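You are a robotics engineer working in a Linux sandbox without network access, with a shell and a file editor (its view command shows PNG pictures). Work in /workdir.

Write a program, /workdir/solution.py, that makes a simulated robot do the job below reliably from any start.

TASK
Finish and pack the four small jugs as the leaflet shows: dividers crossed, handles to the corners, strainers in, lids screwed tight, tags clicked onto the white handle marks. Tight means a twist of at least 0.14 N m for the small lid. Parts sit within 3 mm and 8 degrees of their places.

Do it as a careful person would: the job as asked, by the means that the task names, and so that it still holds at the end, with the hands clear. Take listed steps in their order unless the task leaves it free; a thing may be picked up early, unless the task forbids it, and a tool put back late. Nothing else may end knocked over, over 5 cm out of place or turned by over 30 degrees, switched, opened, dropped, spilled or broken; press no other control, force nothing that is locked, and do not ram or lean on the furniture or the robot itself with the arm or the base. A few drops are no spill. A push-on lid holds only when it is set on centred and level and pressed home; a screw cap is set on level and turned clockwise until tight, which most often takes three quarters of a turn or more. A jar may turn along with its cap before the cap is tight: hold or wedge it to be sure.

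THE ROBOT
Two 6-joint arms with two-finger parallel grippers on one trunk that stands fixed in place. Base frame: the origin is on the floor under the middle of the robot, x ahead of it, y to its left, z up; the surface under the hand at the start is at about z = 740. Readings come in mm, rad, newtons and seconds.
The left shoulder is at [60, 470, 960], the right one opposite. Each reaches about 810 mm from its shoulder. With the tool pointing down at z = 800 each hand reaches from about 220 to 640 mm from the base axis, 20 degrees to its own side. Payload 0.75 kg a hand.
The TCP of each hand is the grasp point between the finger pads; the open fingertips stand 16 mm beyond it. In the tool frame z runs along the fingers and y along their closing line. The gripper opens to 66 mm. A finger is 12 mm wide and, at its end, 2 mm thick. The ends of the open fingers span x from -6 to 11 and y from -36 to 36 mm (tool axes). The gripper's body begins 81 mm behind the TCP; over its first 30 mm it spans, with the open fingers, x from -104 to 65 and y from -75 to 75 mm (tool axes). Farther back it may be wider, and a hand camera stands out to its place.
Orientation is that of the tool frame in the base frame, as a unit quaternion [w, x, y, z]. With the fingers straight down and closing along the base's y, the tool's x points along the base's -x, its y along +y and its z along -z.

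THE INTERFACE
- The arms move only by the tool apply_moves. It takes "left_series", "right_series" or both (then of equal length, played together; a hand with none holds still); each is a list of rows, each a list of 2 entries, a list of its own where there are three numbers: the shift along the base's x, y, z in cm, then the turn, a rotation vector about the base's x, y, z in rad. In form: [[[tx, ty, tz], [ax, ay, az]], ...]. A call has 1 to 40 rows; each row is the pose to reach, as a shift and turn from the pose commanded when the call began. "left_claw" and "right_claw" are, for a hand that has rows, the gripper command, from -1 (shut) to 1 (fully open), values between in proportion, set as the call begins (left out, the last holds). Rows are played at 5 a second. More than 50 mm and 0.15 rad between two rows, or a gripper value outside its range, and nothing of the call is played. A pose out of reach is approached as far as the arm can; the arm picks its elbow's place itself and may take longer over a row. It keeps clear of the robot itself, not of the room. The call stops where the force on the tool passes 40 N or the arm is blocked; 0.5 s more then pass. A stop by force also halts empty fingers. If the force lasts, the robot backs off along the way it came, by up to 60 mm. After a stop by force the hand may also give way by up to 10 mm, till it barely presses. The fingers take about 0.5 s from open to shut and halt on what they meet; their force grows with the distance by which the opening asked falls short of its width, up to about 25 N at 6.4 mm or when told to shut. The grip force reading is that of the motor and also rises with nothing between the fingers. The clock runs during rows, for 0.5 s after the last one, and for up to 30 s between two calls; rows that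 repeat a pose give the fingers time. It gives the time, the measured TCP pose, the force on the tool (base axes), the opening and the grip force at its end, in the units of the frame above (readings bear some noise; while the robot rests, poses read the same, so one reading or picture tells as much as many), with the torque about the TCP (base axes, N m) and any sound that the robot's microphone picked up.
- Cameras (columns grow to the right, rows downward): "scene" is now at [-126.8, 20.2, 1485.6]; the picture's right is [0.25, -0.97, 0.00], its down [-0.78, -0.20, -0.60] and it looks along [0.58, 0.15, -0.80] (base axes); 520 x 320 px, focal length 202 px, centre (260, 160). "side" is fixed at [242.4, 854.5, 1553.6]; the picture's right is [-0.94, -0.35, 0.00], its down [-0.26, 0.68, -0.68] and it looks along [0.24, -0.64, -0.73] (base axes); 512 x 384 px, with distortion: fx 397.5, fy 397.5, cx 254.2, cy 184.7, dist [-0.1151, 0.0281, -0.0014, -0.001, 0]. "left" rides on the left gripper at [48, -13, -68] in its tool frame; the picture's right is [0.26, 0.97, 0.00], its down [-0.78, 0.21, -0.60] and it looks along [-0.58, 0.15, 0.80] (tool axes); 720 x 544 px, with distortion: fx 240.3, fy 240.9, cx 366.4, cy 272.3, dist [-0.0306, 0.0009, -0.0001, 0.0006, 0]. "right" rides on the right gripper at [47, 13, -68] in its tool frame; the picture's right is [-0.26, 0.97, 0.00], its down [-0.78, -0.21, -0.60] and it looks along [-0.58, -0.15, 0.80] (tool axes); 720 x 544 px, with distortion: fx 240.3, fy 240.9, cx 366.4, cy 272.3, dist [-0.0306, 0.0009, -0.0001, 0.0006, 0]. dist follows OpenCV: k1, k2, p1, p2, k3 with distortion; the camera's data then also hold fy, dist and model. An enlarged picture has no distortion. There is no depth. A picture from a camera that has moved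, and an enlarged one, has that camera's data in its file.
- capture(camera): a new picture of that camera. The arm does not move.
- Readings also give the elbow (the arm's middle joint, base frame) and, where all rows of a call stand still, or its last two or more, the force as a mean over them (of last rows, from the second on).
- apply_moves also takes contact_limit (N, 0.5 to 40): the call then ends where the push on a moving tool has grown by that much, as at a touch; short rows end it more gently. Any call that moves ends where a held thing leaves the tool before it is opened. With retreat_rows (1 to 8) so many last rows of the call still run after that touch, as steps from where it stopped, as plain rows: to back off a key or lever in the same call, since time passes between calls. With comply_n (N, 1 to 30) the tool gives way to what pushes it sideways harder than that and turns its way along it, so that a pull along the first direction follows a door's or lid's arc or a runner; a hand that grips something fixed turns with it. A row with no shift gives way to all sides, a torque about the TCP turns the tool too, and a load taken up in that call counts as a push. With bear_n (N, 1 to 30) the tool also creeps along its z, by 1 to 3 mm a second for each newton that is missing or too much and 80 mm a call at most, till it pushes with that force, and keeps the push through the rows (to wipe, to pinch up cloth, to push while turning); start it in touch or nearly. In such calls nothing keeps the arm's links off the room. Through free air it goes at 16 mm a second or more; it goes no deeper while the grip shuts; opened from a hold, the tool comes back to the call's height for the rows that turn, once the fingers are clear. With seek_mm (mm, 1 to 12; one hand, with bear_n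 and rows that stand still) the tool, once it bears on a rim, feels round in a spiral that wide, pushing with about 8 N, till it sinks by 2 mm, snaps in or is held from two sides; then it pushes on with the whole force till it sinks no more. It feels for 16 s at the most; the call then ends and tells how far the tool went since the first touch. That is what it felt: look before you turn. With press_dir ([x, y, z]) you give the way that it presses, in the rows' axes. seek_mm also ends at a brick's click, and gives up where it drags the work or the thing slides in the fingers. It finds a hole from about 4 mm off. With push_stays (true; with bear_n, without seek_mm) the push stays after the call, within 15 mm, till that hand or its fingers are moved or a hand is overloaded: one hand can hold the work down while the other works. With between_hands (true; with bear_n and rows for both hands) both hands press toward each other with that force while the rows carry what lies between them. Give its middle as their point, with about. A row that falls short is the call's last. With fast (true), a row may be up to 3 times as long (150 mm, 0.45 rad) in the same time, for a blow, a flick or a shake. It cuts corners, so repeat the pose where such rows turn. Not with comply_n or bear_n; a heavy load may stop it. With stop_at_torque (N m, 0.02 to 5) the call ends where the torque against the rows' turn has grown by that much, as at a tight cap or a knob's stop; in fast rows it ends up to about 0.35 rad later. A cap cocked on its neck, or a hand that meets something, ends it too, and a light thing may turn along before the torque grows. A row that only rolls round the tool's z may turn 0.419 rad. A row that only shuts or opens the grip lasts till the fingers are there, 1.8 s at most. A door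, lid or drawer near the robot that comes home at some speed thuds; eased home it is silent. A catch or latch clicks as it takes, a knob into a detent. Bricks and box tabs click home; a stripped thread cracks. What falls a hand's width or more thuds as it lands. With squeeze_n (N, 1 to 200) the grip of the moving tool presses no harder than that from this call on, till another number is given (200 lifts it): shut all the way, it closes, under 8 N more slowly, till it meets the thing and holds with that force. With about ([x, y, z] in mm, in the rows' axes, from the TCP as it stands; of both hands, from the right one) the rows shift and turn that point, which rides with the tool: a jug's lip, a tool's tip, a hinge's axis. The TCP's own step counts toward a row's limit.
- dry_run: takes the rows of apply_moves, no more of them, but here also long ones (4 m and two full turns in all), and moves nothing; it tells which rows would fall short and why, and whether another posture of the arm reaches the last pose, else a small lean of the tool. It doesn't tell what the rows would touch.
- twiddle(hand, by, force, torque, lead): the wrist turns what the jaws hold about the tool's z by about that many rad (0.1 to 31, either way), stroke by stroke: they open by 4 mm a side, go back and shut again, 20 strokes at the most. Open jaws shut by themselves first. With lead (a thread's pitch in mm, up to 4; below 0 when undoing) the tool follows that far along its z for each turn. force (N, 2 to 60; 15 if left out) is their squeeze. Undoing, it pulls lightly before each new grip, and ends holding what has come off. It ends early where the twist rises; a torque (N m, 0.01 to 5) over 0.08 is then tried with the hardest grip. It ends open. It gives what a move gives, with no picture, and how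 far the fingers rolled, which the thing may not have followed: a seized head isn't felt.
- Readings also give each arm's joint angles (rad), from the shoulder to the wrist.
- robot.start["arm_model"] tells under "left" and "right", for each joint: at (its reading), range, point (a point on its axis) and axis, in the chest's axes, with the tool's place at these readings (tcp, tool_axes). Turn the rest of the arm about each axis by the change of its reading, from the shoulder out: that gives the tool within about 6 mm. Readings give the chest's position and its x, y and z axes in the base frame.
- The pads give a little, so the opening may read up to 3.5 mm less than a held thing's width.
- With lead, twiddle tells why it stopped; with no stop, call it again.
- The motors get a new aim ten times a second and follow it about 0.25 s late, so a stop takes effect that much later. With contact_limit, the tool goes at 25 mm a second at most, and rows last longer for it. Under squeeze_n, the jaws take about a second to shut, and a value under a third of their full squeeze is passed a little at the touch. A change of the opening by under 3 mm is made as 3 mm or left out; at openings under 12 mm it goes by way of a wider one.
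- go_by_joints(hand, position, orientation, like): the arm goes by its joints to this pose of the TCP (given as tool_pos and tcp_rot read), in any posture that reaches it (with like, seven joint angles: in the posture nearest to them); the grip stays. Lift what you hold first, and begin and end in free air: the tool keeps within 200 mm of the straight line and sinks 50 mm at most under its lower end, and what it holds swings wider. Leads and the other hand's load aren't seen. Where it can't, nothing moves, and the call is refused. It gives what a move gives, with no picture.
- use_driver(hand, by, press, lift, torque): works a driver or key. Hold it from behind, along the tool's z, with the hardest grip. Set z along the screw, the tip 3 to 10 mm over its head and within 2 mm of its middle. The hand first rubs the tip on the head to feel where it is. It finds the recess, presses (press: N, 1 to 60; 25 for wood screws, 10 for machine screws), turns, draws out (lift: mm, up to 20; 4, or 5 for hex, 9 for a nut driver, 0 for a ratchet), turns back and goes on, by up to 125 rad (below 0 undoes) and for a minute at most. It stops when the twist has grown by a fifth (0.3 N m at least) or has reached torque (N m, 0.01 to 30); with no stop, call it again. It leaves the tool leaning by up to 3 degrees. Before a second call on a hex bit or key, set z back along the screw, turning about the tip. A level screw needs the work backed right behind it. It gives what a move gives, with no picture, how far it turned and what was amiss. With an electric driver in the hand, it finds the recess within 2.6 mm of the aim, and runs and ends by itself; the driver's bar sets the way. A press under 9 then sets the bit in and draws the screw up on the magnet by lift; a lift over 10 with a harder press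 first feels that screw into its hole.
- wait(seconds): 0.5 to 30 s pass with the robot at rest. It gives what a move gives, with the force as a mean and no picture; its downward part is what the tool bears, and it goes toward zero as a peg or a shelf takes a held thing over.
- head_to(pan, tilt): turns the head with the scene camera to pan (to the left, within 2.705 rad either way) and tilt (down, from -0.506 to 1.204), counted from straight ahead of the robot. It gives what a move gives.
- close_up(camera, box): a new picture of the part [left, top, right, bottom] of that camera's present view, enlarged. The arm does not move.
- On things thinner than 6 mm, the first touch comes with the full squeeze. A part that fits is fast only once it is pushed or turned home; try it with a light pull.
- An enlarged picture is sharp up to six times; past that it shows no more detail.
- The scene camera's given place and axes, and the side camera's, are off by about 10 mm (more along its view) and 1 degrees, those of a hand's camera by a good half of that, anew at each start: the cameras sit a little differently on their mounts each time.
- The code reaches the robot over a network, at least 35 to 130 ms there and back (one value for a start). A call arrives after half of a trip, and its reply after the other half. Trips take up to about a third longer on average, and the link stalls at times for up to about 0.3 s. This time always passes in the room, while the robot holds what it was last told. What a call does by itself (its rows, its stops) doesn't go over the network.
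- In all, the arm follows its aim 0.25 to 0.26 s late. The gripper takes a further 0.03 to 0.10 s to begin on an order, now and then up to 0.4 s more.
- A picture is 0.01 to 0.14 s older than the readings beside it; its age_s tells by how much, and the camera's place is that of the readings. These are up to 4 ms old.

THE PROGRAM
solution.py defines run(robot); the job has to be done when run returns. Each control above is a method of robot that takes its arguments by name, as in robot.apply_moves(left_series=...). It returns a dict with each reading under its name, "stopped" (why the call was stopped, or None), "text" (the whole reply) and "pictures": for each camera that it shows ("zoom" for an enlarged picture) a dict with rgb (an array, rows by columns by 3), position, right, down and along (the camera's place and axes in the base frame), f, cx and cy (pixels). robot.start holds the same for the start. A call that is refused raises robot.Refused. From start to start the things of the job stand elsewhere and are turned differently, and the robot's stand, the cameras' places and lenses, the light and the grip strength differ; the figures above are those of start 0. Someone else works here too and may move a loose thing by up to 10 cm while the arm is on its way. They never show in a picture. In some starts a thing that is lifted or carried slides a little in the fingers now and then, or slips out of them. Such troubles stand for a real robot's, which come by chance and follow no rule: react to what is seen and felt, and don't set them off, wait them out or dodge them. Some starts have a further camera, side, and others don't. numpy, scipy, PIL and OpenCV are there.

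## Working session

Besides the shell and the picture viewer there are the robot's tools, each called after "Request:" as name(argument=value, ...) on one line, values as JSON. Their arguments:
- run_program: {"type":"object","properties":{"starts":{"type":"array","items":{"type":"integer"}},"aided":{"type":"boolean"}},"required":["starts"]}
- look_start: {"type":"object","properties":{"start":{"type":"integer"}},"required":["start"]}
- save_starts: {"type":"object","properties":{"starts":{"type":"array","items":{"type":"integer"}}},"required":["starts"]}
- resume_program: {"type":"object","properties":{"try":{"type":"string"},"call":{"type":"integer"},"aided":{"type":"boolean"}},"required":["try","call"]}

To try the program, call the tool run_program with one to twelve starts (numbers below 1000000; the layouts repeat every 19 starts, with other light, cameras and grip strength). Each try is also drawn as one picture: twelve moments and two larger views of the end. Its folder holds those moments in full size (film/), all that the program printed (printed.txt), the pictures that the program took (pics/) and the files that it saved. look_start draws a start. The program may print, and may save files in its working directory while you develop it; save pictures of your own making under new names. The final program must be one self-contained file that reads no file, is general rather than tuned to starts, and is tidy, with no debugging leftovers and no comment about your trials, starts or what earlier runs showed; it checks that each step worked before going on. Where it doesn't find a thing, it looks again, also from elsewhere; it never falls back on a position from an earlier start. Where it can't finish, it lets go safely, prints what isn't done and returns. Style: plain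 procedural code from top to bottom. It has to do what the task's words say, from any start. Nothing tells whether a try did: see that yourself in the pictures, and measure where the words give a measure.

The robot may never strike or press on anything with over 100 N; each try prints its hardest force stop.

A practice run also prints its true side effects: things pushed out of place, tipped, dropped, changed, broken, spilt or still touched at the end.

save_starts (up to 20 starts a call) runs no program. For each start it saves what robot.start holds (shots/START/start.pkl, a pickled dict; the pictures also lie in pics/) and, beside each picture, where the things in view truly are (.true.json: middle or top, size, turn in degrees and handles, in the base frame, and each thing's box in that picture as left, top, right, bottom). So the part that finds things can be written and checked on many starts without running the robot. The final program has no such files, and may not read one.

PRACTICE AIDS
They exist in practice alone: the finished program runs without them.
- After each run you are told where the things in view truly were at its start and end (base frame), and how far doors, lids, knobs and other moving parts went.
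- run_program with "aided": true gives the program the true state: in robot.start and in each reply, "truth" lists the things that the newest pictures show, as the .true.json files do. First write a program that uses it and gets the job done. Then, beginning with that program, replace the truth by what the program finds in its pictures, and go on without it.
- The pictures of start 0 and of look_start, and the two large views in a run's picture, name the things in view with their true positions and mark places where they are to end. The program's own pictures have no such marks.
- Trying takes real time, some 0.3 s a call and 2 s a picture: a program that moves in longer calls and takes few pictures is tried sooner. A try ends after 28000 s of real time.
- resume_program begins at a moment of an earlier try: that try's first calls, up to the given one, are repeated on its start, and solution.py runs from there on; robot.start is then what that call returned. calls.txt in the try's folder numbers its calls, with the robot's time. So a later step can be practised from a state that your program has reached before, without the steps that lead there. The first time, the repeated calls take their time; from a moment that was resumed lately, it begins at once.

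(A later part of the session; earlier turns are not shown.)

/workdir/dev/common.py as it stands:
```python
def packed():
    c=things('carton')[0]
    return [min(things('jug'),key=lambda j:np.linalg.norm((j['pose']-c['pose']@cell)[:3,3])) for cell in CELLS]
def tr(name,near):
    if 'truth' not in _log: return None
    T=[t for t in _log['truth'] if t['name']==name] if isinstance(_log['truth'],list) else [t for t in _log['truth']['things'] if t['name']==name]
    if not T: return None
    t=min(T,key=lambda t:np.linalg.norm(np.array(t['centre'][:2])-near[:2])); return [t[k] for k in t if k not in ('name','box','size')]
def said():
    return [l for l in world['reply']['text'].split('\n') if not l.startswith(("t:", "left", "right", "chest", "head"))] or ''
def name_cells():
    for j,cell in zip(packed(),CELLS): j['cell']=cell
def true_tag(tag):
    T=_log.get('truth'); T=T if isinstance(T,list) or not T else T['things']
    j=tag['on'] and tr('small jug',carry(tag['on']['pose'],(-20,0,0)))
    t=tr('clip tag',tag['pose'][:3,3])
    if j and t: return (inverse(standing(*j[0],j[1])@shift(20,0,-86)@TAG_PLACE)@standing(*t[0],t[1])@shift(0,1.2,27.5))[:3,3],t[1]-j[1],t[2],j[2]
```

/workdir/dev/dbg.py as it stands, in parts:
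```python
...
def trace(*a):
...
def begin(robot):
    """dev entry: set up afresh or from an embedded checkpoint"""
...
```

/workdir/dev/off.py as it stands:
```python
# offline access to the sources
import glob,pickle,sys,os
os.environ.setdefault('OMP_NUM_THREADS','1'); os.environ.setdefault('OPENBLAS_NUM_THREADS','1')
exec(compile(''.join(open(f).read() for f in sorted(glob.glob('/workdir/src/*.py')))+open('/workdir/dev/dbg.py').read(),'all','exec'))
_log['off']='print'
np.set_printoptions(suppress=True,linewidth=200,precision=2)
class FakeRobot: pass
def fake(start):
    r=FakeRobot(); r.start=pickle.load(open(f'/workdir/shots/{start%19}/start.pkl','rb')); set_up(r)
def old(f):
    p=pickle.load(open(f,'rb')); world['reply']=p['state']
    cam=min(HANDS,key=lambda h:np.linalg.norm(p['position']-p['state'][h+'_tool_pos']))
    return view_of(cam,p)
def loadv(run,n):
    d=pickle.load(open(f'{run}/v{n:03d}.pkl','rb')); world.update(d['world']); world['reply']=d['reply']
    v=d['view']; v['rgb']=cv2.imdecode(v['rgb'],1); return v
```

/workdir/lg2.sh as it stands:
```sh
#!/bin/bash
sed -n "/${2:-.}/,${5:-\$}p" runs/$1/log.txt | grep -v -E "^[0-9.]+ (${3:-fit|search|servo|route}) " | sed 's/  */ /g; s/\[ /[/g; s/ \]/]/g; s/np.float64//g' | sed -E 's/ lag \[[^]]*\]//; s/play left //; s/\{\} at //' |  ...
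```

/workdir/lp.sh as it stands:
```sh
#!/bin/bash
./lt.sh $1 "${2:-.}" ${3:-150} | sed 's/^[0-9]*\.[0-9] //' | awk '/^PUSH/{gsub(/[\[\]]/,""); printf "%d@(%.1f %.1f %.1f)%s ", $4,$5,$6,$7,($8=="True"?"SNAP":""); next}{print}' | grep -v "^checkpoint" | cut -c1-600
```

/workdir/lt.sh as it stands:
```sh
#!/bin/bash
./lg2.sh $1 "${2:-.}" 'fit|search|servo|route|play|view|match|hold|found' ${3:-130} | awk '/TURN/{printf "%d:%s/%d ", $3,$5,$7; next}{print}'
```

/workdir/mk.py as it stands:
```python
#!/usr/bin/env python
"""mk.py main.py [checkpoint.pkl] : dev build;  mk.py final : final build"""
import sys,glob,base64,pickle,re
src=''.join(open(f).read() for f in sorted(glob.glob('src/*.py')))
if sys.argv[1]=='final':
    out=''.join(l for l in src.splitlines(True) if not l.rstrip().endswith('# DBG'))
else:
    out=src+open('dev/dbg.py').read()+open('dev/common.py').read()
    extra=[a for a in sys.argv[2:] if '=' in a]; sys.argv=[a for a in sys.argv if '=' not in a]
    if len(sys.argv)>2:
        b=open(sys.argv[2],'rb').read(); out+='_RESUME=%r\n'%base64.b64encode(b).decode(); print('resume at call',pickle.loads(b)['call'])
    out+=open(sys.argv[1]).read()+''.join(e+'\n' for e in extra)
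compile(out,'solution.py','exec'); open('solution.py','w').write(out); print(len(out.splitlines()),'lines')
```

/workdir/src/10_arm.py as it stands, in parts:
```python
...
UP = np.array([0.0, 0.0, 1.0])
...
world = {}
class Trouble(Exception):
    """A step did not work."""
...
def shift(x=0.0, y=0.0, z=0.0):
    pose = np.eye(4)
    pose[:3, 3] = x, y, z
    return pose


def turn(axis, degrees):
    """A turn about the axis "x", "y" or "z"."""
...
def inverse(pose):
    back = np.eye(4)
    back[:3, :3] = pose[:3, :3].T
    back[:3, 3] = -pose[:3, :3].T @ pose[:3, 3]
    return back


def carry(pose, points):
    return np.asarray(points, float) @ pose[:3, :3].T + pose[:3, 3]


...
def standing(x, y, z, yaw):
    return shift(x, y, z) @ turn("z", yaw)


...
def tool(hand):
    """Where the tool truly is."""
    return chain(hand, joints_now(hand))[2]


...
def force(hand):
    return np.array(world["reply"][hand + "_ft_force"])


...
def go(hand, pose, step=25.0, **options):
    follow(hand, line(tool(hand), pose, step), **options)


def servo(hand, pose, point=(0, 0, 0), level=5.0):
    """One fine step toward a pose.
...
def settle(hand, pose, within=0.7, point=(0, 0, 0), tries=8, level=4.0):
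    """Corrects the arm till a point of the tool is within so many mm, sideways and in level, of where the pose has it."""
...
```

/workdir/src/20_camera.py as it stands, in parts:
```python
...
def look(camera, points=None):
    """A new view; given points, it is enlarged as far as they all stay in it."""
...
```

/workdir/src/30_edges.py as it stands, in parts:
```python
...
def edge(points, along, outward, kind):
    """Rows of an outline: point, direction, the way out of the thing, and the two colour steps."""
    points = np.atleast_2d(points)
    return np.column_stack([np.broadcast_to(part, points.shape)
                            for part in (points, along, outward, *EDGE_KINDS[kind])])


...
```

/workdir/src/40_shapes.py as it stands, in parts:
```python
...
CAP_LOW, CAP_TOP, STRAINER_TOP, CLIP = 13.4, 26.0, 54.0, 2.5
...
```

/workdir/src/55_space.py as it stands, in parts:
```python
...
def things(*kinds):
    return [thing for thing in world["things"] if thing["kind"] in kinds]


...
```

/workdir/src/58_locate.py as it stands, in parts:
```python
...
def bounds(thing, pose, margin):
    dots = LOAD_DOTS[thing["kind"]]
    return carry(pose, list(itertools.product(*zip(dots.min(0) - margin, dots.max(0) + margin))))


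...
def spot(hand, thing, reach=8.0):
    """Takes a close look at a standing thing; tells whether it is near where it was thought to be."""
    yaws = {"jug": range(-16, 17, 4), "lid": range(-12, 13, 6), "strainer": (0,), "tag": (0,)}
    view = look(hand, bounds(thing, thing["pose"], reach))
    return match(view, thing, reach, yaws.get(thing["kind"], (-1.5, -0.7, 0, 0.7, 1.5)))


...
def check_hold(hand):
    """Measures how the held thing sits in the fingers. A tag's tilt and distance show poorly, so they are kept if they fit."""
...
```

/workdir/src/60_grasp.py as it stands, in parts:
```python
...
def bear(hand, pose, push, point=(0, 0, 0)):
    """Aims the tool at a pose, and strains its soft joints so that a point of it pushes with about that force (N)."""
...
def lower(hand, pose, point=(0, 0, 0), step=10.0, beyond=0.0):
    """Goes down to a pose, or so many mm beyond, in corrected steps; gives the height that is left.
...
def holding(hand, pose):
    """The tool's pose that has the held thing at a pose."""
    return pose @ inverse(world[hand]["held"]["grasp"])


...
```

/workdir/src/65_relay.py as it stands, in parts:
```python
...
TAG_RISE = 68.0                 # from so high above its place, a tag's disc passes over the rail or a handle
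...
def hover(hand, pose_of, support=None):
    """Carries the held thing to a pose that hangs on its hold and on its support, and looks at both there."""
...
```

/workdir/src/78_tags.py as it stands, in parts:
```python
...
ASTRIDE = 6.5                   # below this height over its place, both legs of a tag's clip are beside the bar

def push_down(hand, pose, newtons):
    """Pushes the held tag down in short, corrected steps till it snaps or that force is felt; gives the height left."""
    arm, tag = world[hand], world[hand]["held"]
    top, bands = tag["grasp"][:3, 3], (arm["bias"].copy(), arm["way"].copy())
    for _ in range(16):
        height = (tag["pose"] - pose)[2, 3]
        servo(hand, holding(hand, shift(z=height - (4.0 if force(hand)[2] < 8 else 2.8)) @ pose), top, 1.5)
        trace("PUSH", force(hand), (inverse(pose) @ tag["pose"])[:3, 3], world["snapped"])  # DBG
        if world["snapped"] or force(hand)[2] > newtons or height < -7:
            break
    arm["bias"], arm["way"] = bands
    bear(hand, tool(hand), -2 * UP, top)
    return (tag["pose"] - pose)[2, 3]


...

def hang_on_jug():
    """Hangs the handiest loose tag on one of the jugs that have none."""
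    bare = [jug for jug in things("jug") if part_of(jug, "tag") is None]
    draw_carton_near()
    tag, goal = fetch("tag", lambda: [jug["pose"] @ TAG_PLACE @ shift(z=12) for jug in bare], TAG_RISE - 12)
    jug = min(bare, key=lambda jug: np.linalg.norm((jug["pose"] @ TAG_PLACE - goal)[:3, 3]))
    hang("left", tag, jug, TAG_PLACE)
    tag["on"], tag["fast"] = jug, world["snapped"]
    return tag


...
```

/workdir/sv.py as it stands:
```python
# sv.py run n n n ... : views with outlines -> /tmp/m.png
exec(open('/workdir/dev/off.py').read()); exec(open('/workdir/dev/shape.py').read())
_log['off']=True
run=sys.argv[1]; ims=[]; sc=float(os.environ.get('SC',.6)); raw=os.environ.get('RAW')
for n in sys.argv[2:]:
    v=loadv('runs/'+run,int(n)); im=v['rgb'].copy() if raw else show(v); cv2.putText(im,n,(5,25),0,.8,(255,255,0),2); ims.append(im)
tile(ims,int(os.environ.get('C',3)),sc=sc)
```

```bash
cd /workdir; SC=0.62 python sv.py 042_start0 172 175 177 178 181 182
```

```text
(no output)
```

View /tmp/m.png

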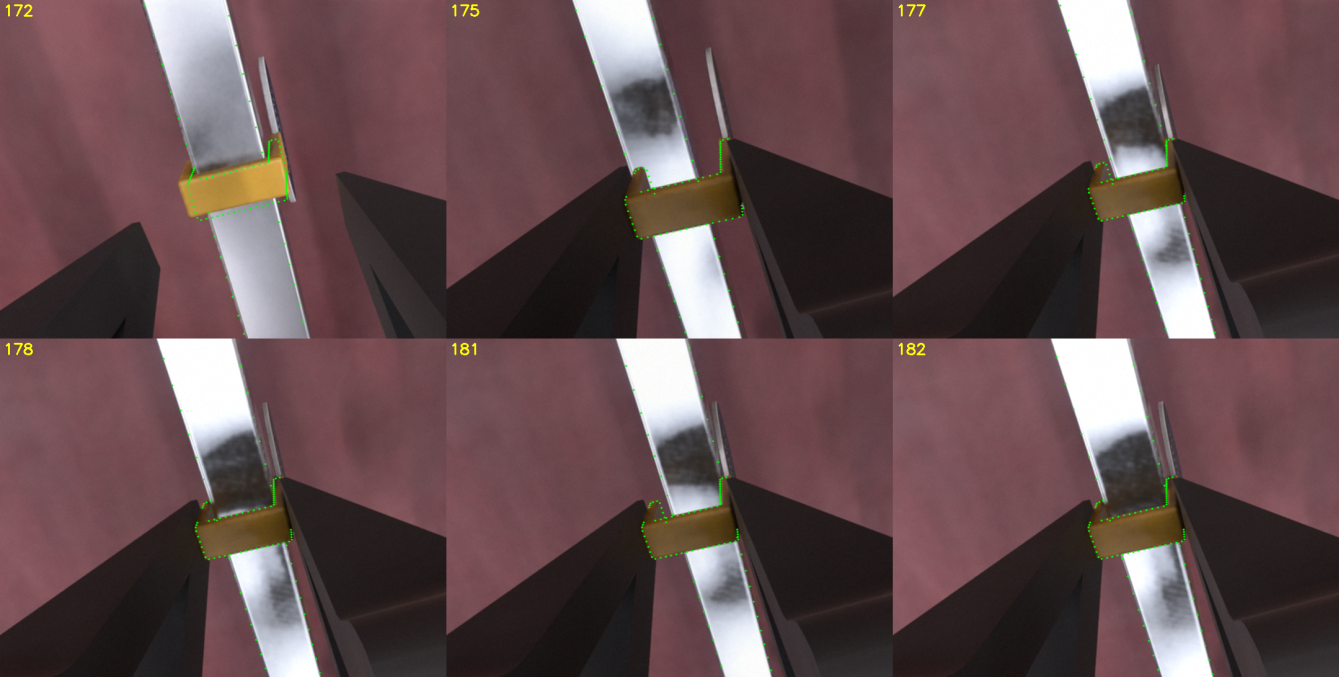

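```bash
cd /workdir; python - <<'EOF'
import pickle,cv2,numpy as np
ims=[]
for n in (172,177,178,181,182,186):
    d=pickle.load(open('runs/042_start0/v%03d.pkl'%n,'rb')); im=cv2.imdecode(d['view']['rgb'],1)[...,::-1]
    h,w=im.shape[:2]
    c=im[int(h*.28):int(h*.78),int(w*.33):int(w*.75)]
    c=cv2.resize(c,(480,430),interpolation=cv2.INTER_CUBIC); c=(255*(c/255.)**0.7).astype(np.uint8).copy(); cv2.putText(c,str(n),(5,20),0,0.7,(0,255,255),2); ims.append(c)
cv2.imwrite('/tmp/m.png',np.vstack([np.hstack(ims[:3]),np.hstack(ims[3:])]))
EOF
./lg2.sh 042_start0 . 'fit|search|route|servo' 200 | sed -n '/view 177/,/view 182/p' | grep -a "play\|view" | cut -c1-190 | head -24
```

```text
1126.5 view 177 right
1127.7 play right 3 [457.15 -25.06 830.86] F [-2.7, -5.4, 1.7] M [-0.05, 0.05, 0.02] gap 18.20 24.70 
1128.6 play right 2 [457.16 -24.39 830.88] F [3.3, 1.9, 1.7] M [-0.1, 0.12, 0.02] gap 18.20 25.40 
1129.6 play right 2 [457.29 -27.4 826.22] F [-7.1, -8.6, 1.0] M [0.18, -0.09, -0.03] gap 18.20 24.60 
1130.5 play right 2 [457.53 -25.07 825.53] F [2.7, 1.0, 4.5] M [-0.23, 0.1, 0.08] gap 18.40 25.40 
1131.7 play right 3 [457.18 -24.99 825.26] F [10.5, 10.0, 2.9] M [-0.03, 0.14, 0.0] gap 18.60 25.50 
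1132.6 play right 2 [457.07 -25.09 824.95] F [11.0, 10.8, 5.3] M [-0.06, 0.18, -0.01] gap 18.60 25.40 
1133.6 play right 2 [456.9 -24.95 824.69] F [5.6, 5.7, 8.0] M [0.0, 0.13, -0.01] gap 18.60 24.30 
1134.8 play right 3 [457.06 -25. 824.19] F [-4.3, -6.0, 14.9] M [-0.15, 0.04, 0.05] gap 18.60 23.90 
1136.1 play right 4 [456.82 -24.72 823.98] F [7.1, 7.3, 2.8] M [-0.18, -0.04, 0.03] gap 18.60 25.00 
1136.1 view 178 right
1137.5 play right 4 [458.35 -23.49 845.9] F [-10.7, -9.9, -1.3] M [0.06, -0.15, 0.02] gap 18.60 25.40 
1138.5 play right 2 [463.84 -25.52 845.26] F [-7.4, -8.4, 1.2] M [-0.16, 0.05, 0.03] gap 18.60 24.80 
1138.5 view 179 right
1138.5 view 180 right
1139.8 play right 2 [459.19 -25.08 834.24] F [13.6, 14.6, -1.9] M [-0.15, 0.13, 0.03] gap 18.60 24.40 
1140.8 play right 2 [456.72 -27.39 832.47] F [13.1, 13.1, -1.6] M [-0.17, 0.08, 0.05] gap 18.60 25.10 
1141.7 play right 2 [456.47 -27.22 832.31] F [12.8, 13.6, -2.4] M [-0.15, 0.03, 0.02] gap 18.60 25.80 
1142.7 play right 2 [456.21 -27.23 832.72] F [13.7, 13.4, -1.2] M [-0.13, 0.08, 0.03] gap 18.60 24.80 
1143.6 play right 2 [456.11 -27.33 832.86] F [13.9, 12.7, -2.9] M [-0.05, 0.13, 0.02] gap 18.60 24.90 
1143.6 view 181 right
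1144.9 play right 3 [456.06 -25.27 832.45] F [-9.9, -11.5, 0.1] M [0.16, -0.09, 0.0] gap 18.60 24.80 
1145.8 play right 2 [456.69 -24.82 829.88] F [-6.1, -8.1, 1.7] M [-0.1, -0.13, 0.02] gap 18.60 25.40 
1146.8 play right 2 [456.99 -25.97 827.05] F [-3.1, -5.5, 1.0] M [0.03, -0.11, -0.01] gap 18.60 25.50 
```

View /tmp/m.png

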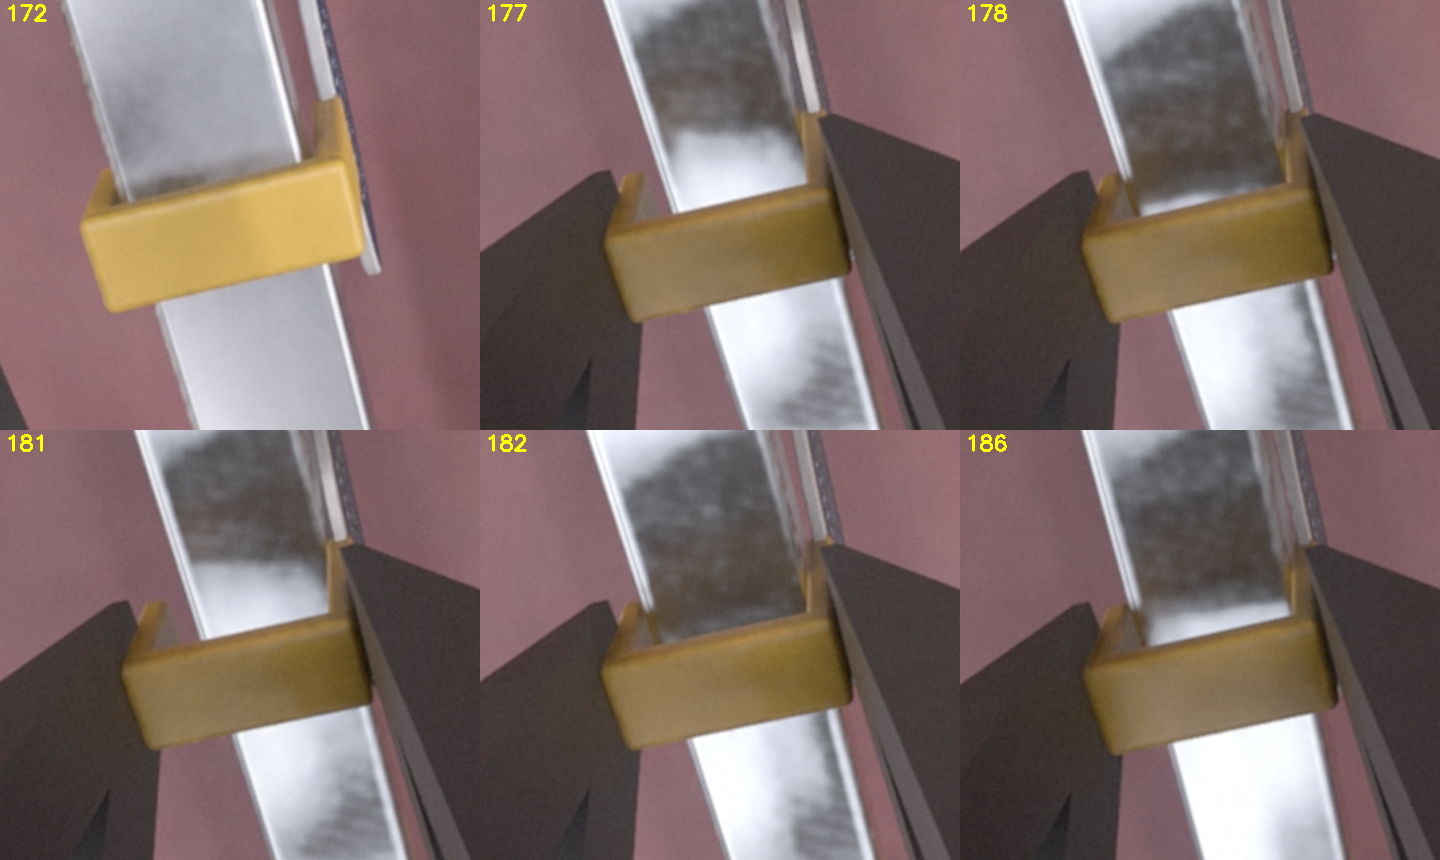

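```bash
cd /workdir; ./lg2.sh 042_start0 . 'fit|search|route|servo|play' 120 | grep -a "view\|PUSH\|hold\|match" | awk '/PUSH/{p=$0;next}{if(p!="")print p; p=""; print}' | sed -n '22,62p' | cut -c1-110 | grep -v "view.*zzz"
```

```text
1152.5 view 182 right
1154.0 view 183 right
1154.0 hold tag pose [456.83 -21.02 835.84] 86.60 tilt 0.98 found 0.67
1154.0 view 184 right
1154.0 match rail [455.89 -96.83 806.45] -90.53 0.00 by [-0.25 -0.54 0. 0. 0. 0.02] found 0.90 0.90
1156.4 view 185 right
1161.8 PUSH [2.4 1.5 14.1] [1.11 -0.92 9.99] False
1163.1 view 186 right
1164.5 view 187 right
1164.5 hold tag pose [458.13 -23.24 833.12] 89.52 tilt 0.23 found 0.68
1164.5 view 188 right
1164.5 match rail [456.21 -96.62 806.45] -90.55 0.01 by [0.33 0.22 0. 0.01 0. -0.02] found 0.88 0.88
1170.1 view 189 right
1173.0 PUSH [-8.6 -13.1 9.8] [-0.54 -1.69 10.47] False
1174.3 view 190 right
1187.8 view 191 right
1187.8 hold tag pose [446.71 -65.25 899.98] -90.07 tilt 2.76 found 0.88
1187.8 view 192 right
1187.8 match rail [455.75 -96.78 806.45] -90.37 0.01 by [-0.46 -0.16 0. -0. -0.01 0.18] found 0.84 0.84
1193.4 view 193 right
1193.4 hold tag pose [447.05 -72.6 833.04] -89.79 tilt 0.30 found 0.74
1193.4 view 194 right
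1193.4 match rail [455.52 -98.3 806.45] -90.33 0.01 by [-0.23 -1.52 0. -0. -0.01 0.05] found 0.85 0.85
1198.9 view 195 right
1204.3 PUSH [-2. -3.5 12.1] [-0.01 1.34 8.96] False
1205.7 view 196 right
1209.2 view 197 right
1209.2 hold tag pose [445.48 -72.81 838.1] -89.37 tilt 0.24 found 0.80
1209.2 view 198 right
1209.2 match rail [455.48 -97.27 806.45] -90.30 0.01 by [-0.04 1.03 0. 0.01 -0.01 0.02] found 0.83 0.83
1212.9 view 199 right
1220.5 PUSH [0.2 0.4 10.8] [-0.15 1.23 9.28] False
1221.8 view 200 right
1225.1 view 201 right
1225.1 hold tag pose [446.08 -71.59 839.08] -89.23 tilt 0.22 found 0.73
1225.1 view 202 right
1225.1 match rail [455.66 -97.1 806.46] -90.28 0.01 by [0.19 0.17 0. 0. -0.01 0.03] found 0.83 0.83
1228.8 view 203 right
1234.3 PUSH [4.5 6.5 12.2] [-0.42 1.65 8.91] False
1235.6 view 204 right
1238.0 view 205 right
```

```bash
cd /workdir; cat > dev/crop.py <<'EOF'
import pickle,cv2,numpy as np,sys
run=sys.argv[1]; x0,x1,y0,y1=map(float,sys.argv[2].split(','))
ims=[]
for n in map(int,sys.argv[3:]):
    d=pickle.load(open('runs/%s/v%03d.pkl'%(run,n),'rb')); im=cv2.imdecode(d['view']['rgb'],1)[...,::-1]
    h,w=im.shape[:2]
    c=im[int(h*y0):int(h*y1),int(w*x0):int(w*x1)]
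    c=cv2.resize(c,None,fx=440/c.shape[1],fy=440/c.shape[1],interpolation=cv2.INTER_CUBIC); c=(255*(c/255.)**0.7).astype(np.uint8).copy(); cv2.putText(c,str(n),(5,20),0,0.7,(0,255,255),2); ims.append(c)
while len(ims)%3 and len(ims)>3: ims.append(0*ims[0])
cv2.imwrite('/tmp/m.png',np.vstack([np.hstack(ims[i:i+3]) for i in range(0,len(ims),3)]))
EOF
python dev/crop.py 042_start0 .33,.75,.25,.65 196 200 204
```

```text
(no output)
```

View /tmp/m.png

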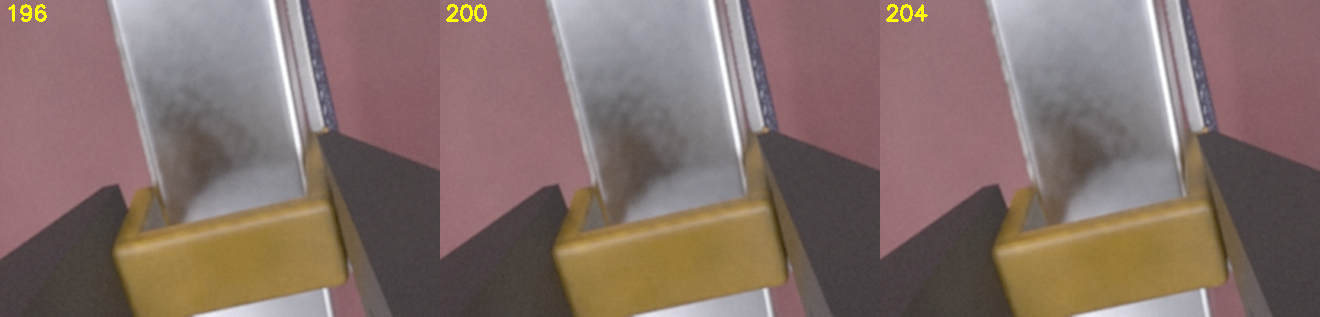

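```bash
cd /workdir; python - <<'EOF'
import json,glob
f=sorted(glob.glob('shots/0/pics/*scene.true.json')+glob.glob('shots/0/*.true.json'))[0]
T=json.load(open(f)); T=T if isinstance(T,list) else T['things']
seen=set()
for t in T:
    if t['name'] not in seen: seen.add(t['name']); print({k:v for k,v in t.items() if k!='box'})
EOF
grep -n "" runs/042_start0/calls.txt | sed -n '795,812p' | cut -c1-150; ./lg2.sh 042_start0 . 'fit|search|route|servo' 200 | sed -n '/AT tag/,/view 173/p' | cut -c1-170
```

```text
{'name': 'display carton', 'centre': [489.0, 194.0, 790.0], 'size': [251.0, 251.0, 100.0], 'yaw': -90.0, 'tilt': 0, 'foot_top_z': [740.0, 840.0]}
{'name': 'card divider', 'centre': [535.0, -90.0, 785.0], 'size': [240.0, 56.0, 90.0], 'yaw': -90.0, 'tilt': 0, 'foot_top_z': [740.0, 830.0]}
{'name': 'small jug', 'centre': [383.0, 412.0, 826.0], 'size': [128.0, 88.0, 172.0], 'yaw': -2.0, 'tilt': 0, 'foot_top_z': [740.0, 912.0]}
{'name': 'tea strainer', 'centre': [404.0, 26.0, 767.0], 'size': [42.0, 42.0, 54.0], 'yaw': -86.0, 'tilt': 0, 'foot_top_z': [740.0, 794.0]}
{'name': 'small lid', 'centre': [311.0, 36.0, 756.0], 'size': [73.0, 59.0, 32.0], 'yaw': 38.0, 'tilt': 0, 'foot_top_z': [740.0, 772.0]}
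{'name': 'clip tag', 'centre': [460.0, -14.0, 780.0], 'size': [36.0, 21.0, 55.0], 'yaw': -90.0, 'tilt': 0, 'foot_top_z': [753.0, 808.0]}
795:795 1101.3 s apply_moves
796:796 1101.3 s close_up
797:797 1102.7 s apply_moves
798:798 1103.6 s apply_moves
799:799 1104.6 s apply_moves
800:800 1105.7 s apply_moves
801:801 1107.3 s apply_moves
802:802 1108.8 s apply_moves
803:803 1114.4 s apply_moves
804:804 1116.3 s apply_moves
805:805 1116.4 s close_up
806:806 1116.5 s close_up
807:807 1118.4 s apply_moves
808:808 1119.8 s apply_moves
809:809 1121.0 s apply_moves
810:810 1121.0 s close_up
811:811 1121.2 s close_up
812:812 1122.4 s apply_moves
1105.7 AT tag [-0.88 -1.15 1. -0.4 0.11 0.02]
1107.3 play right 4 {'right_claw': (-1.0)} at [455.79 -67.2 815.35] F [10.6, 12.0, 4.0] M [-0.16, 0.06, 0.01] gap 20.50 24.50 
1108.8 play right 5 [455.53 -64.57 856.03] F [4.0, 4.3, -4.4] M [0.08, -0.12, 0.02] gap 18.40 25.00 
1114.4 play right 24 [450.62 -26.71 888.74] F [6.5, 5.6, -0.6] M [0.07, 0.05, 0.0] gap 18.40 24.60 
1116.3 play right 7 [466.18 -25.48 891.4] F [-3.2, -3.5, -1.2] M [0.19, -0.08, 0.03] gap 18.40 24.90 
1116.3 view 173 right
```

```bash
cd /workdir; ./lp.sh 040_start0 . 100 | grep -a "@" | cut -c1-420;  ./lp.sh 041_start0 . 100 | grep -a "@" | cut -c1-420
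```

```text
3@(0.6 0.7 13.1) 4@(1.1 0.4 11.4) 8@(1.2 -0.2 10.4) 11@(1.4 -0.1 9.1) 3@(-0.6 -0.6 5.0) 11@(-1.1 0.2 1.5) 15@(0.5 0.7 1.4) 22@(0.3 0.8 0.3)SNAP MARK [-0.83 0.66 0.77] 0.51 [2.19 -0.46 -0.22 -0.28 -0.08 1.33]
0@(0.3 -0.1 16.6) 0@(0.5 -0.1 16.1) 0@(1.2 0.6 15.3) 0@(1.2 0.5 15.3) 0@(1.0 0.3 15.2) 0@(0.8 0.3 15.2) -1@(0.3 0.2 15.4) -1@(0.0 0.1 15.5) -1@(-0.1 0.2 15.7) 0@(-0.4 -0.1 15.9) 0@(-0.3 0.0 15.9) 0@(-0.2 0.1 15.2) 0@(-0.1 0.3 15.1) -2@(-0.3 0.5 15.0) -1@(-0.1 0.7 17.6) 0@(1.6 0.6 16.2) -1@(1.6 0.7 16.2) 0@(1.3 0.4 15.9) -1@(0.3 0.4 16.6) 0@(-0.4 0.1 15.6) -1@(-0.3 0.2 16.0) -2@(-0.2 0.3 16.0) -2@(-0.2 0.4 16.1) -2@(-
0@(0.0 0.3 14.9) -1@(-0.1 0.1 14.3) -1@(0.3 0.8 13.3) 0@(0.4 0.0 12.9) -1@(0.5 0.1 13.0) -1@(0.7 0.4 13.2) -1@(0.5 0.7 13.2) -2@(0.5 0.8 13.5) -3@(0.2 0.9 13.7) 0@(-0.9 0.2 13.8) 0@(-0.9 0.2 14.0) 0@(-1.0 -0.1 14.1) -4@(-0.5 0.6 14.4) -2@(-0.5 0.6 14.5) 0@(-0.0 1.1 13.3) -1@(0.5 1.1 11.9) 0@(0.4 -0.3 11.3) -2@(0.7 0.2 11.7) -3@(0.9 0.6 12.0) -2@(0.8 0.4 13.2) -1@(0.5 -0.3 13.3) -1@(-0.0 -0.2 13.3) 0@(-0.7 0.1 12.9) 0
1@(1.1 -0.3 19.5) 3@(2.0 -0.4 18.5) 1@(0.0 -0.4 13.5) 4@(-0.1 -0.5 12.9) 6@(0.1 -0.4 12.1) 6@(1.0 -0.2 8.6) 4@(0.1 -0.2 3.4) 4@(0.2 -0.3 3.2) 14@(0.1 -0.8 2.9) PICK left tag 7.01 [0.02 -0. 7.48] lean 16.00 yaw -0.00
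2@(0.7 1.0 15.1) 1@(0.8 0.4 11.6) 3@(1.0 0.3 8.4) 3@(0.7 -0.7 3.2) 11@(-2.0 1.7 2.1) 11@(-1.5 0.4 2.1) 15@(-1.1 0.3 1.0)SNAP MARK [-1.64 0.88 0.15] 1.50 [0. 0. 0. 0. 0. 0.]
0@(1.1 -0.1 18.0) 0@(0.8 -0.3 14.2) -2@(-0.9 0.4 9.7) 0@(-0.0 -0.7 8.7) 3@(-0.0 -1.1 8.5) 11@(0.6 -1.4 8.1) 0@(-0.1 -0.2 13.4) 2@(0.4 -0.6 10.7) 0@(0.5 -0.4 7.5) 3@(0.4 -0.2 7.3) 8@(1.0 0.0 6.2) 8@(1.1 -0.1 6.1) 13@(1.2 -0.3 5.7) PICK left tag 7.38 [0.02 -0. 7.48] lean 16.00 yaw -0.00
7@(-0.1 0.2 16.1) 13@(-0.5 -0.7 16.2) 16@(-0.6 -0.6 15.9) 20@(-0.4 -1.0 15.2) 21@(-0.6 -0.6 14.8) TROUBLE the tag or the jug is not to be seen
19@(-4.6 -2.2 23.4) 20@(-4.1 -2.0 23.4) 19@(-2.4 -1.3 22.4) 22@(-2.5 -1.1 22.2) 21@(-3.2 -0.6 21.7) 21@(-3.7 -1.0 21.7) TROUBLE a tag does not go on the jug
16@(-1.4 -2.5 26.9) 21@(-1.0 -2.8 26.3) 15@(-0.8 -1.7 26.0) 15@(1.1 -1.8 25.6) END real 295 cpu 23
```

```bash
cd /workdir; cat > dev/v2cp.py <<'EOF'
"""v2cp.py RUN view call : checkpoint from a saved view"""
import pickle,sys
run,n,call=sys.argv[1],int(sys.argv[2]),int(sys.argv[3])
d=pickle.load(open('runs/%s/v%03d.pkl'%(run,n),'rb'))
pickle.dump({'world':d['world'],'call':call,'n':n,'reply':d['reply']},open('/tmp/cp.pkl','wb'))
EOF
python dev/v2cp.py 042_start0 174 806
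python - <<'EOF'
s=open('src/78_tags.py').read()
i,j=s.index('def push_down'),s.index('def hang_on_jug')
s=s[:i]+'''def push_down(hand, pose, newtons, lowest=-7.0):
    """Pushes the held tag toward a pose in short, corrected steps till it snaps or that force is felt; gives the height left."""
    arm, tag = world[hand], world[hand]["held"]
    top, bands = tag["grasp"][:3, 3], (arm["bias"].copy(), arm["way"].copy())
    for _ in range(16):
        height = (inverse(pose) @ tag["pose"])[2, 3]
        if height < lowest:
            break
        servo(hand, holding(hand, pose @ shift(z=height - (4.0 if force(hand)[2] < 8 else 2.8))), top, 1.5)
        trace("PUSH", force(hand), (inverse(pose) @ tag["pose"])[:3, 3], world["snapped"])  # DBG
        if world["snapped"] or force(hand)[2] > newtons:
            break
    arm["bias"], arm["way"] = bands
    bear(hand, tool(hand), -2 * UP, top)
    return (inverse(pose) @ tag["pose"])[2, 3]


def hang(hand, tag, support, local):
    """Hangs the held tag astride the rail or a jug's handle.

    Its disc goes down beside that first, clear of the lid. The long leg then leans on the bar's edge, and where
    the fit is tight, the tag is tilted till its short leg has passed the other edge.
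    """
    on_jug, bar_edge = support["kind"] == "jug", shift(0, -7.3, -CLIP)

    def posed(height, aside, tilt=0):
        return (support["pose"] @ local @ bar_edge @ turn("x", -tilt) @ inverse(bar_edge)
                @ shift(-max(0, aside) * on_jug, -aside, height))

    hover(hand, lambda: posed(TAG_RISE, 9), support)
    world["snapped"] = False
    for lean_on, tilt in ((1, 0), (2, 0), (1.5, 12), (0.2, 0)) if on_jug else ((1.5, 16), (2.5, 20), (0.5, 20), (3.5, 24)):
        if lower(hand, holding(hand, posed(28, 7)), step=18) > 6:
            break
        if not (check_hold(hand) and spot(hand, support)):
            raise Trouble("the tag or the %s is not to be seen" % support["kind"])
        legs = carry(tag["grasp"], (0, 0, -14))
        if tilt:
            go(hand, holding(hand, posed(30, 4, tilt)), 8)
        servo(hand, holding(hand, posed(22 + tilt / 4, 1, tilt)), legs)
        settle(hand, holding(hand, posed(17 + tilt / 4, -lean_on, tilt)), 0.9, legs, 4)
        look(hand, bounds(tag, tag["pose"], 10))  # DBG
        if tilt:
            height = push_down(hand, posed(0, -lean_on, tilt), 8, 11)
            look(hand, bounds(tag, tag["pose"], 10))  # DBG
            servo(hand, holding(hand, posed(height - 3, -0.5 * lean_on, tilt / 2)), legs)
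        if push_down(hand, posed(0, -0.5 * lean_on), 20 if on_jug else 9) < ASTRIDE or world["snapped"]:
            return
        look(hand, bounds(tag, tag["pose"], 10))  # DBG
        go(hand, holding(hand, posed(30, 4)), 8)
    raise Trouble("a tag does not go on the %s" % support["kind"])


'''+s[j:]
open('src/78_tags.py','w').write(s)
EOF
cat > dev/t_rail.py <<'EOF'
def run(robot):
    begin(robot); tag=world['right']['held']; rail=things('rail')[0]
    for x,yaw in ((-74,180),(-46,180),(-60,0),(-88,180)):
        try:
            hang('right',tag,rail,standing(x,0,CLIP,yaw)); trace('OK',x,yaw); look('right',bounds(tag,tag['pose'],10))
        except Trouble as t: trace('TROUBLE',t)
        go('right',shift(z=75)@tool('right'),10)
EOF
python mk.py dev/t_rail.py /tmp/cp.pkl
```

```text
resume at call 806
2253 lines
```

Request:
resume_program(try="042_start0", call=806)

```text
start 0: the program crashed; ended at 1291 s after 179 calls; force stops 0; side effects: fin tag is still touched; picture: runs/043_start0/film.png
truly, at the start (base frame, mm): display carton middle [489.0, 194.0, 790.0], turned -90.0 degrees; card divider middle [535.0, -90.0, 785.0], turned -90.0 degrees; card divider middle [618.0, -72.0, 785.0], turned -99.0 degrees; small jug middle [383.0, 412.0, 826.0], turned -2.0 degrees; tea strainer middle [404.0, 26.0, 767.0], turned -86.0 degrees; small jug middle [353.0, 533.0, 826.0], turned -5.0 degrees; tea strainer middle [407.0, -57.0, 767.0], turned -103.0 degrees; small jug middle [566.0, 418.0, 826.0], turned 19.0 degrees; tea strainer middle [412.0, -131.0, 767.0], turned -92.0 degrees; small jug middle [632.0, 583.0, 826.0], turned -9.0 degrees; tea strainer middle [515.0, -258.0, 767.0], turned -88.0 degrees; small lid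 middle [311.0, 36.0, 756.0], turned 38.0 degrees; clip tag middle [460.0, -14.0, 780.0], turned -90.0 degrees; small lid middle [311.0, -52.0, 756.0], turned 32.0 degrees; clip tag middle [460.0, -68.0, 780.0], turned -90.0 degrees; small lid middle [312.0, -141.0, 756.0], turned 43.0 degrees
truly, at the end (base frame, mm): display carton middle [485.0, 193.0, 790.0], turned -91.0 degrees; card divider middle [486.0, 192.0, 789.0], turned -91.0 degrees; card divider middle [487.0, 193.0, 789.0], turned -1.0 degrees; small jug middle [551.0, 121.0, 830.0], turned 135.0 degrees; tea strainer middle [537.0, 136.0, 876.0], turned -158.0 degrees; small jug middle [417.0, 127.0, 830.0], turned 40.0 degrees; small jug middle [553.0, 261.0, 830.0], turned -134.0 degrees; small jug middle [419.0, 262.0, 830.0], turned -48.0 degrees; small lid middle [427.0, 135.0, 920.0], turned 40.0 degrees; clip tag middle [398.0, 286.0, 889.0], turned -49.0 degrees; small lid middle [544.0, 252.0, 920.0], turned -134.0 degrees; clip tag middle [448.0, -41.0, 811.0], turned -90.0 degrees; small lid middle [428.0, 253.0, 920.0], turned -47.0 degrees; clip tag middle [460.0, -122.0, 780.0], turned -90.0 degrees; small lid middle [311.0, -277.0, 756.0], turned 32.0 degrees; clip tag middle [460.0, -176.0, 780.0], turned -90.0 degrees
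Traceback (most recent call last):
  File "solution.py", line 2253, in run
    go('right',shift(z=75)@tool('right'),10)
    ~~^^^^^^^^^^^^^^^^^^^^^^^^^^^^^^^^^^^^^^
  File "solution.py", line 316, in go
    follow(hand, line(tool(hand), pose, step), **options)
    ~~~~~~^^^^^^^^^^^^^^^^^^^^^^^^^^^^^^^^^^^^^^^^^^^^^^^
  File "solution.py", line 280, in follow
    raise Trouble("a place is out of the %s hand's reach" % hand)
<run_path>.Trouble: a place is out of the right hand's reach
```

```bash
cd /workdir; ./lp.sh 043_start0 . 100 | cut -c1-700;  ./lg2.sh 043_start0 . 'fit|search|route|servo|play|PUSH|hold|match' 100 | tr '\n' ' ' | sed 's/[0-9]*\.[0-9] //g; s/view //g; s/ right//g'
```

```text
3@(-0.5 -1.5 19.2) 5@(-1.0 -1.6 16.9) 8@(-0.4 -2.1 13.3) 0@(0.2 -1.0 9.8) 6@(1.2 -1.0 9.2) 5@(1.3 -0.8 9.1) 11@(1.4 -1.0 8.9) 3@(-1.9 -2.3 23.2) 3@(-1.1 -2.1 18.4) 5@(-0.8 -2.0 16.8) 4@(0.7 -2.2 12.9) 8@(0.8 -2.5 12.1) 5@(0.2 -1.2 9.3) 6@(0.7 -1.5 9.2) 4@(0.8 -1.2 9.2) 11@(0.7 -1.4 8.8) 2@(0.2 -0.1 19.3) 2@(0.0 -0.4 14.1) 4@(0.8 -0.5 12.8) 7@(1.2 -0.5 11.9) 12@(1.8 -0.4 11.4) 0@(3.1 -0.2 9.6) 8@(3.2 -0.3 9.2) 8@(3.1 -0.1 9.1) 14@(2.6 -0.2 8.7) 2@(-0.8 -2.2 25.5) 3@(-0.1 -2.4 22.6) 4@(0.6 -2.4 18.9) 4@(1.5 -2.4 17.2) 8@(1.4 -2.4 16.7) 8@(1.2 -2.3 16.3) 0@(-0.9 -1.1 11.4) 4@(-0.1 -1.4 9.8) 5@(0.
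1@(-1.6 -0.9 22.2) 1@(-1.9 -0.7 18.3) 1@(0.0 -1.5 15.7) 3@(0.4 -1.6 12.5) 7@(0.4 -1.6 11.9) 11@(0.8 -1.3 11.1) 3@(0.5 -0.6 9.7) 8@(0.7 -0.9 9.3) 5@(0.9 -0.7 9.5) 11@(1.0 -0.6 8.8) 2@(-1.1 -2.0 23.8) 2@(-0.8 -1.6 21.2) 4@(-0.3 -1.8 18.2) 5@(0.4 -2.3 16.4) 6@(0.7 -2.6 12.6) 10@(1.1 -2.6 11.8) 2@(1.1 -1.1 10.0) 6@(1.4 -1.4 9.6) 9@(1.4 -1.4 9.6) 5@(1.4 -1.1 9.6) 5@(1.2 -1.0 9.4) 13@(1.2 -1.1 8.6) TROUBLE a tag does not go on the rail
TROUBLE a tag does not go on the rail
175 176 177 178 179 180 181 182 183 184 185 186 187 188 189 190 191 192 193 194 195 196 TROUBLE a tag does not go on the rail 197 198 199 200 201 202 203 204 205 206 207 208 TROUBLE a tag does not go on the rail 209 210 TROUBLE a tag does not go on the rail 
```

```bash
cd /workdir; python dev/crop.py 043_start0 .28,.78,.15,.7 179 180 181 184 185 186
```

```text
(no output)
```

View /tmp/m.png

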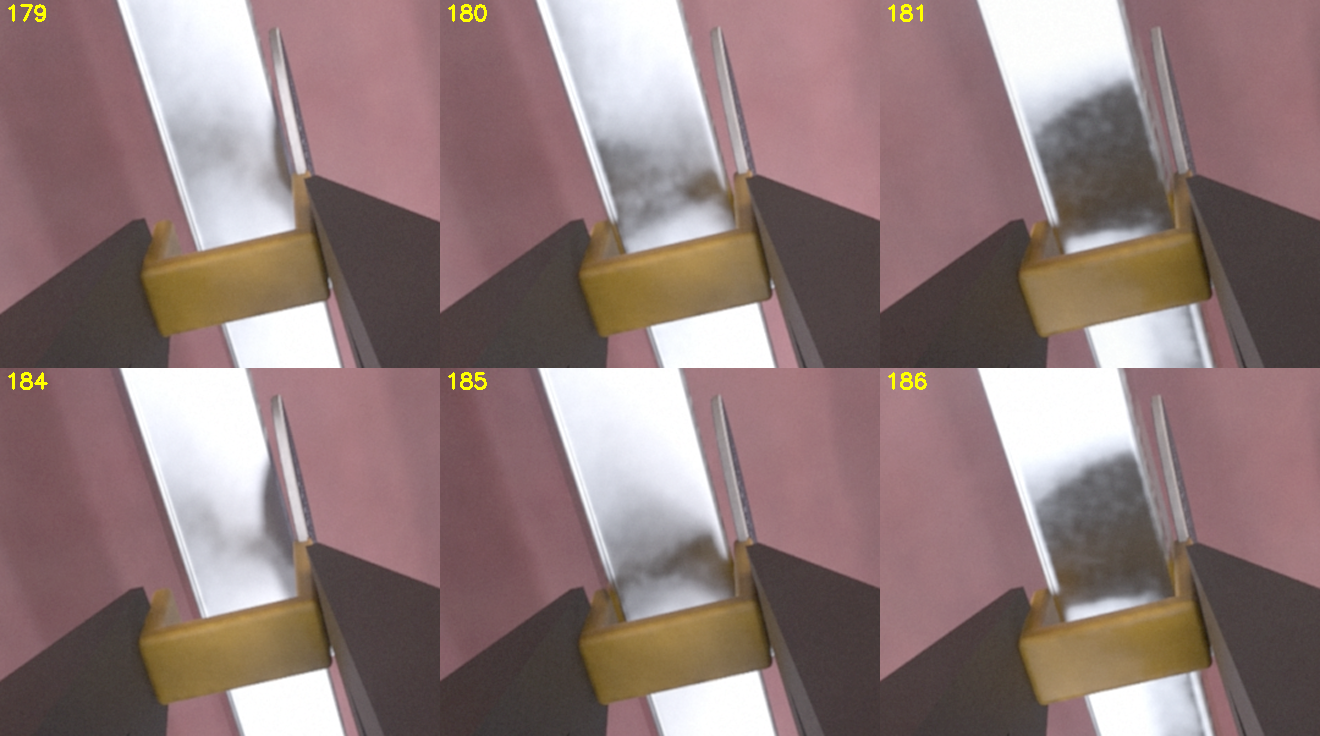

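```bash
cd /workdir; python - <<'EOF'
import pickle,numpy as np
for n in (172,173,175,177,178,179,181,182,186,196,200,204):
    d=pickle.load(open('runs/042_start0/v%03d.pkl'%n,'rb')); T=d['reply'].get('truth'); T=T if isinstance(T,list) or not T else T['things']
    h=d['world']['right']['held']
    print(n,[(t['centre'],t['yaw'],t['tilt'],t['foot_top_z']) for t in T if t['name']=='clip tag' and t['centre'][1]>-100 and t['centre'][1]<50], h and h['pose'][:3,3].round(1), d['reply']['right_finger_gap'])
print([t['name'] for t in T])
EOF
```

```text
172 [([460.0, -68.0, 780.0], -90.0, 0, [753.0, 808.0])] None 34.0
173 [([471.0, -19.0, 856.0], 89.0, 0, [829.0, 884.0])] [466.5 -21.9 885. ] 18.4
175 [([467.0, -20.0, 809.0], 90.0, 2, [781.0, 837.0])] [464.6 -23.2 837.1] 18.4
177 [([460.0, -20.0, 798.0], 89.0, 2, [770.0, 826.0])] [456.8 -23.5 826. ] 18.2
178 [([460.0, -18.0, 790.0], 89.0, 2, [762.0, 817.0])] [456.7 -21.  817. ] 18.6
179 [([467.0, -19.0, 810.0], 89.0, 0, [783.0, 838.0])] [463.7 -21.8 838.3] 18.6
181 [([460.0, -20.0, 798.0], 89.0, 1, [770.0, 826.0])] [456.  -23.6 825.8] 18.6
182 [([460.0, -18.0, 789.0], 90.0, 1, [761.0, 816.0])] [456.5 -21.3 816.4] 18.6
186 [([460.0, -19.0, 791.0], 92.0, 2, [763.0, 819.0])] [456.9 -21.6 818.7] 18.6
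196 [([460.0, -69.0, 791.0], -87.0, 2, [763.0, 819.0])] [456.2 -72.2 818.3] 18.6
200 [([460.0, -67.0, 791.0], -87.0, 2, [763.0, 819.0])] [456.3 -71.2 818.4] 18.6
204 [([460.0, -68.0, 791.0], -87.0, 2, [763.0, 820.0])] [455.8 -72.1 818.9] 18.6
['display carton', 'card divider', 'card divider', 'small jug', 'tea strainer', 'small jug', 'small jug', 'small jug', 'small lid', 'clip tag', 'small lid', 'clip tag', 'small lid', 'clip tag', 'small lid', 'clip tag']
```

```bash
cd /workdir; for r in 03[3-9]_start0 04[0-1]_start0; do [ -f runs/$r/log.txt ] && grep -a -A3 "AT tag" runs/$r/log.txt | grep -a "AT tag\|play" | sed 's/.*AT tag/AT/; s/.*gap/gap/' | tr '\n' ' ' | sed 's/AT/\nAT/g' | cut -c1-130; done; echo; ./lg2.sh 040_start0 . 'fit|search|route|servo|hold|match|view' 200 | grep -a -B1 "PUSH" | grep -a -v "^--" | head -16 | sed 's/.*F \[/F [/' | cut -c1-110
```

```text
F [0.8, -1.5, 3.3] M [-0.02, 0.24, 0.04] gap 18.40 25.10 
1065.2 PUSH [0.8 -1.5 3.3] [0.56 0.7 13.11] False
F [-1.7, -1.2, 4.1] M [0.05, 0.04, -0.01] gap 18.20 24.70 
1066.2 PUSH [-1.7 -1.2 4.1] [1.13 0.42 11.44] False
F [1.0, -0.3, 8.8] M [-0.04, 0.29, -0.1] gap 18.60 25.20 
1067.1 PUSH [1. -0.3 8.8] [1.16 -0.16 10.38] False
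F [-0.4, -1.4, 11.4] M [0.06, 0.24, -0.08] gap 18.60 25.40 
1068.1 PUSH [-0.4 -1.4 11.4] [1.37 -0.06 9.05] False
F [-0.1, -1.2, 3.1] M [-0.14, -0.12, 0.05] gap 18.60 25.20 
1069.0 PUSH [-0.1 -1.2 3.1] [-0.64 -0.57 5.03] False
F [0.3, -1.4, 11.2] M [0.15, 0.18, -0.05] gap 18.60 25.00 
1070.0 PUSH [0.3 -1.4 11.2] [-1.12 0.18 1.54] False
F [-1.3, 0.3, 15.1] M [0.11, 0.14, -0.08] gap 18.60 24.40 
1071.0 PUSH [-1.3 0.3 15.1] [0.46 0.68 1.37] False
F [-3.9, 1.5, 22.2] M [0.3, 0.34, -0.1] gap 18.60 25.10 ['heard: snap']
1072.0 PUSH [-3.9 1.5 22.2] [0.26 0.78 0.32] Truebash: [: too many arguments
bash: [: runs/040_start0/log.txt: binary operator expected
```

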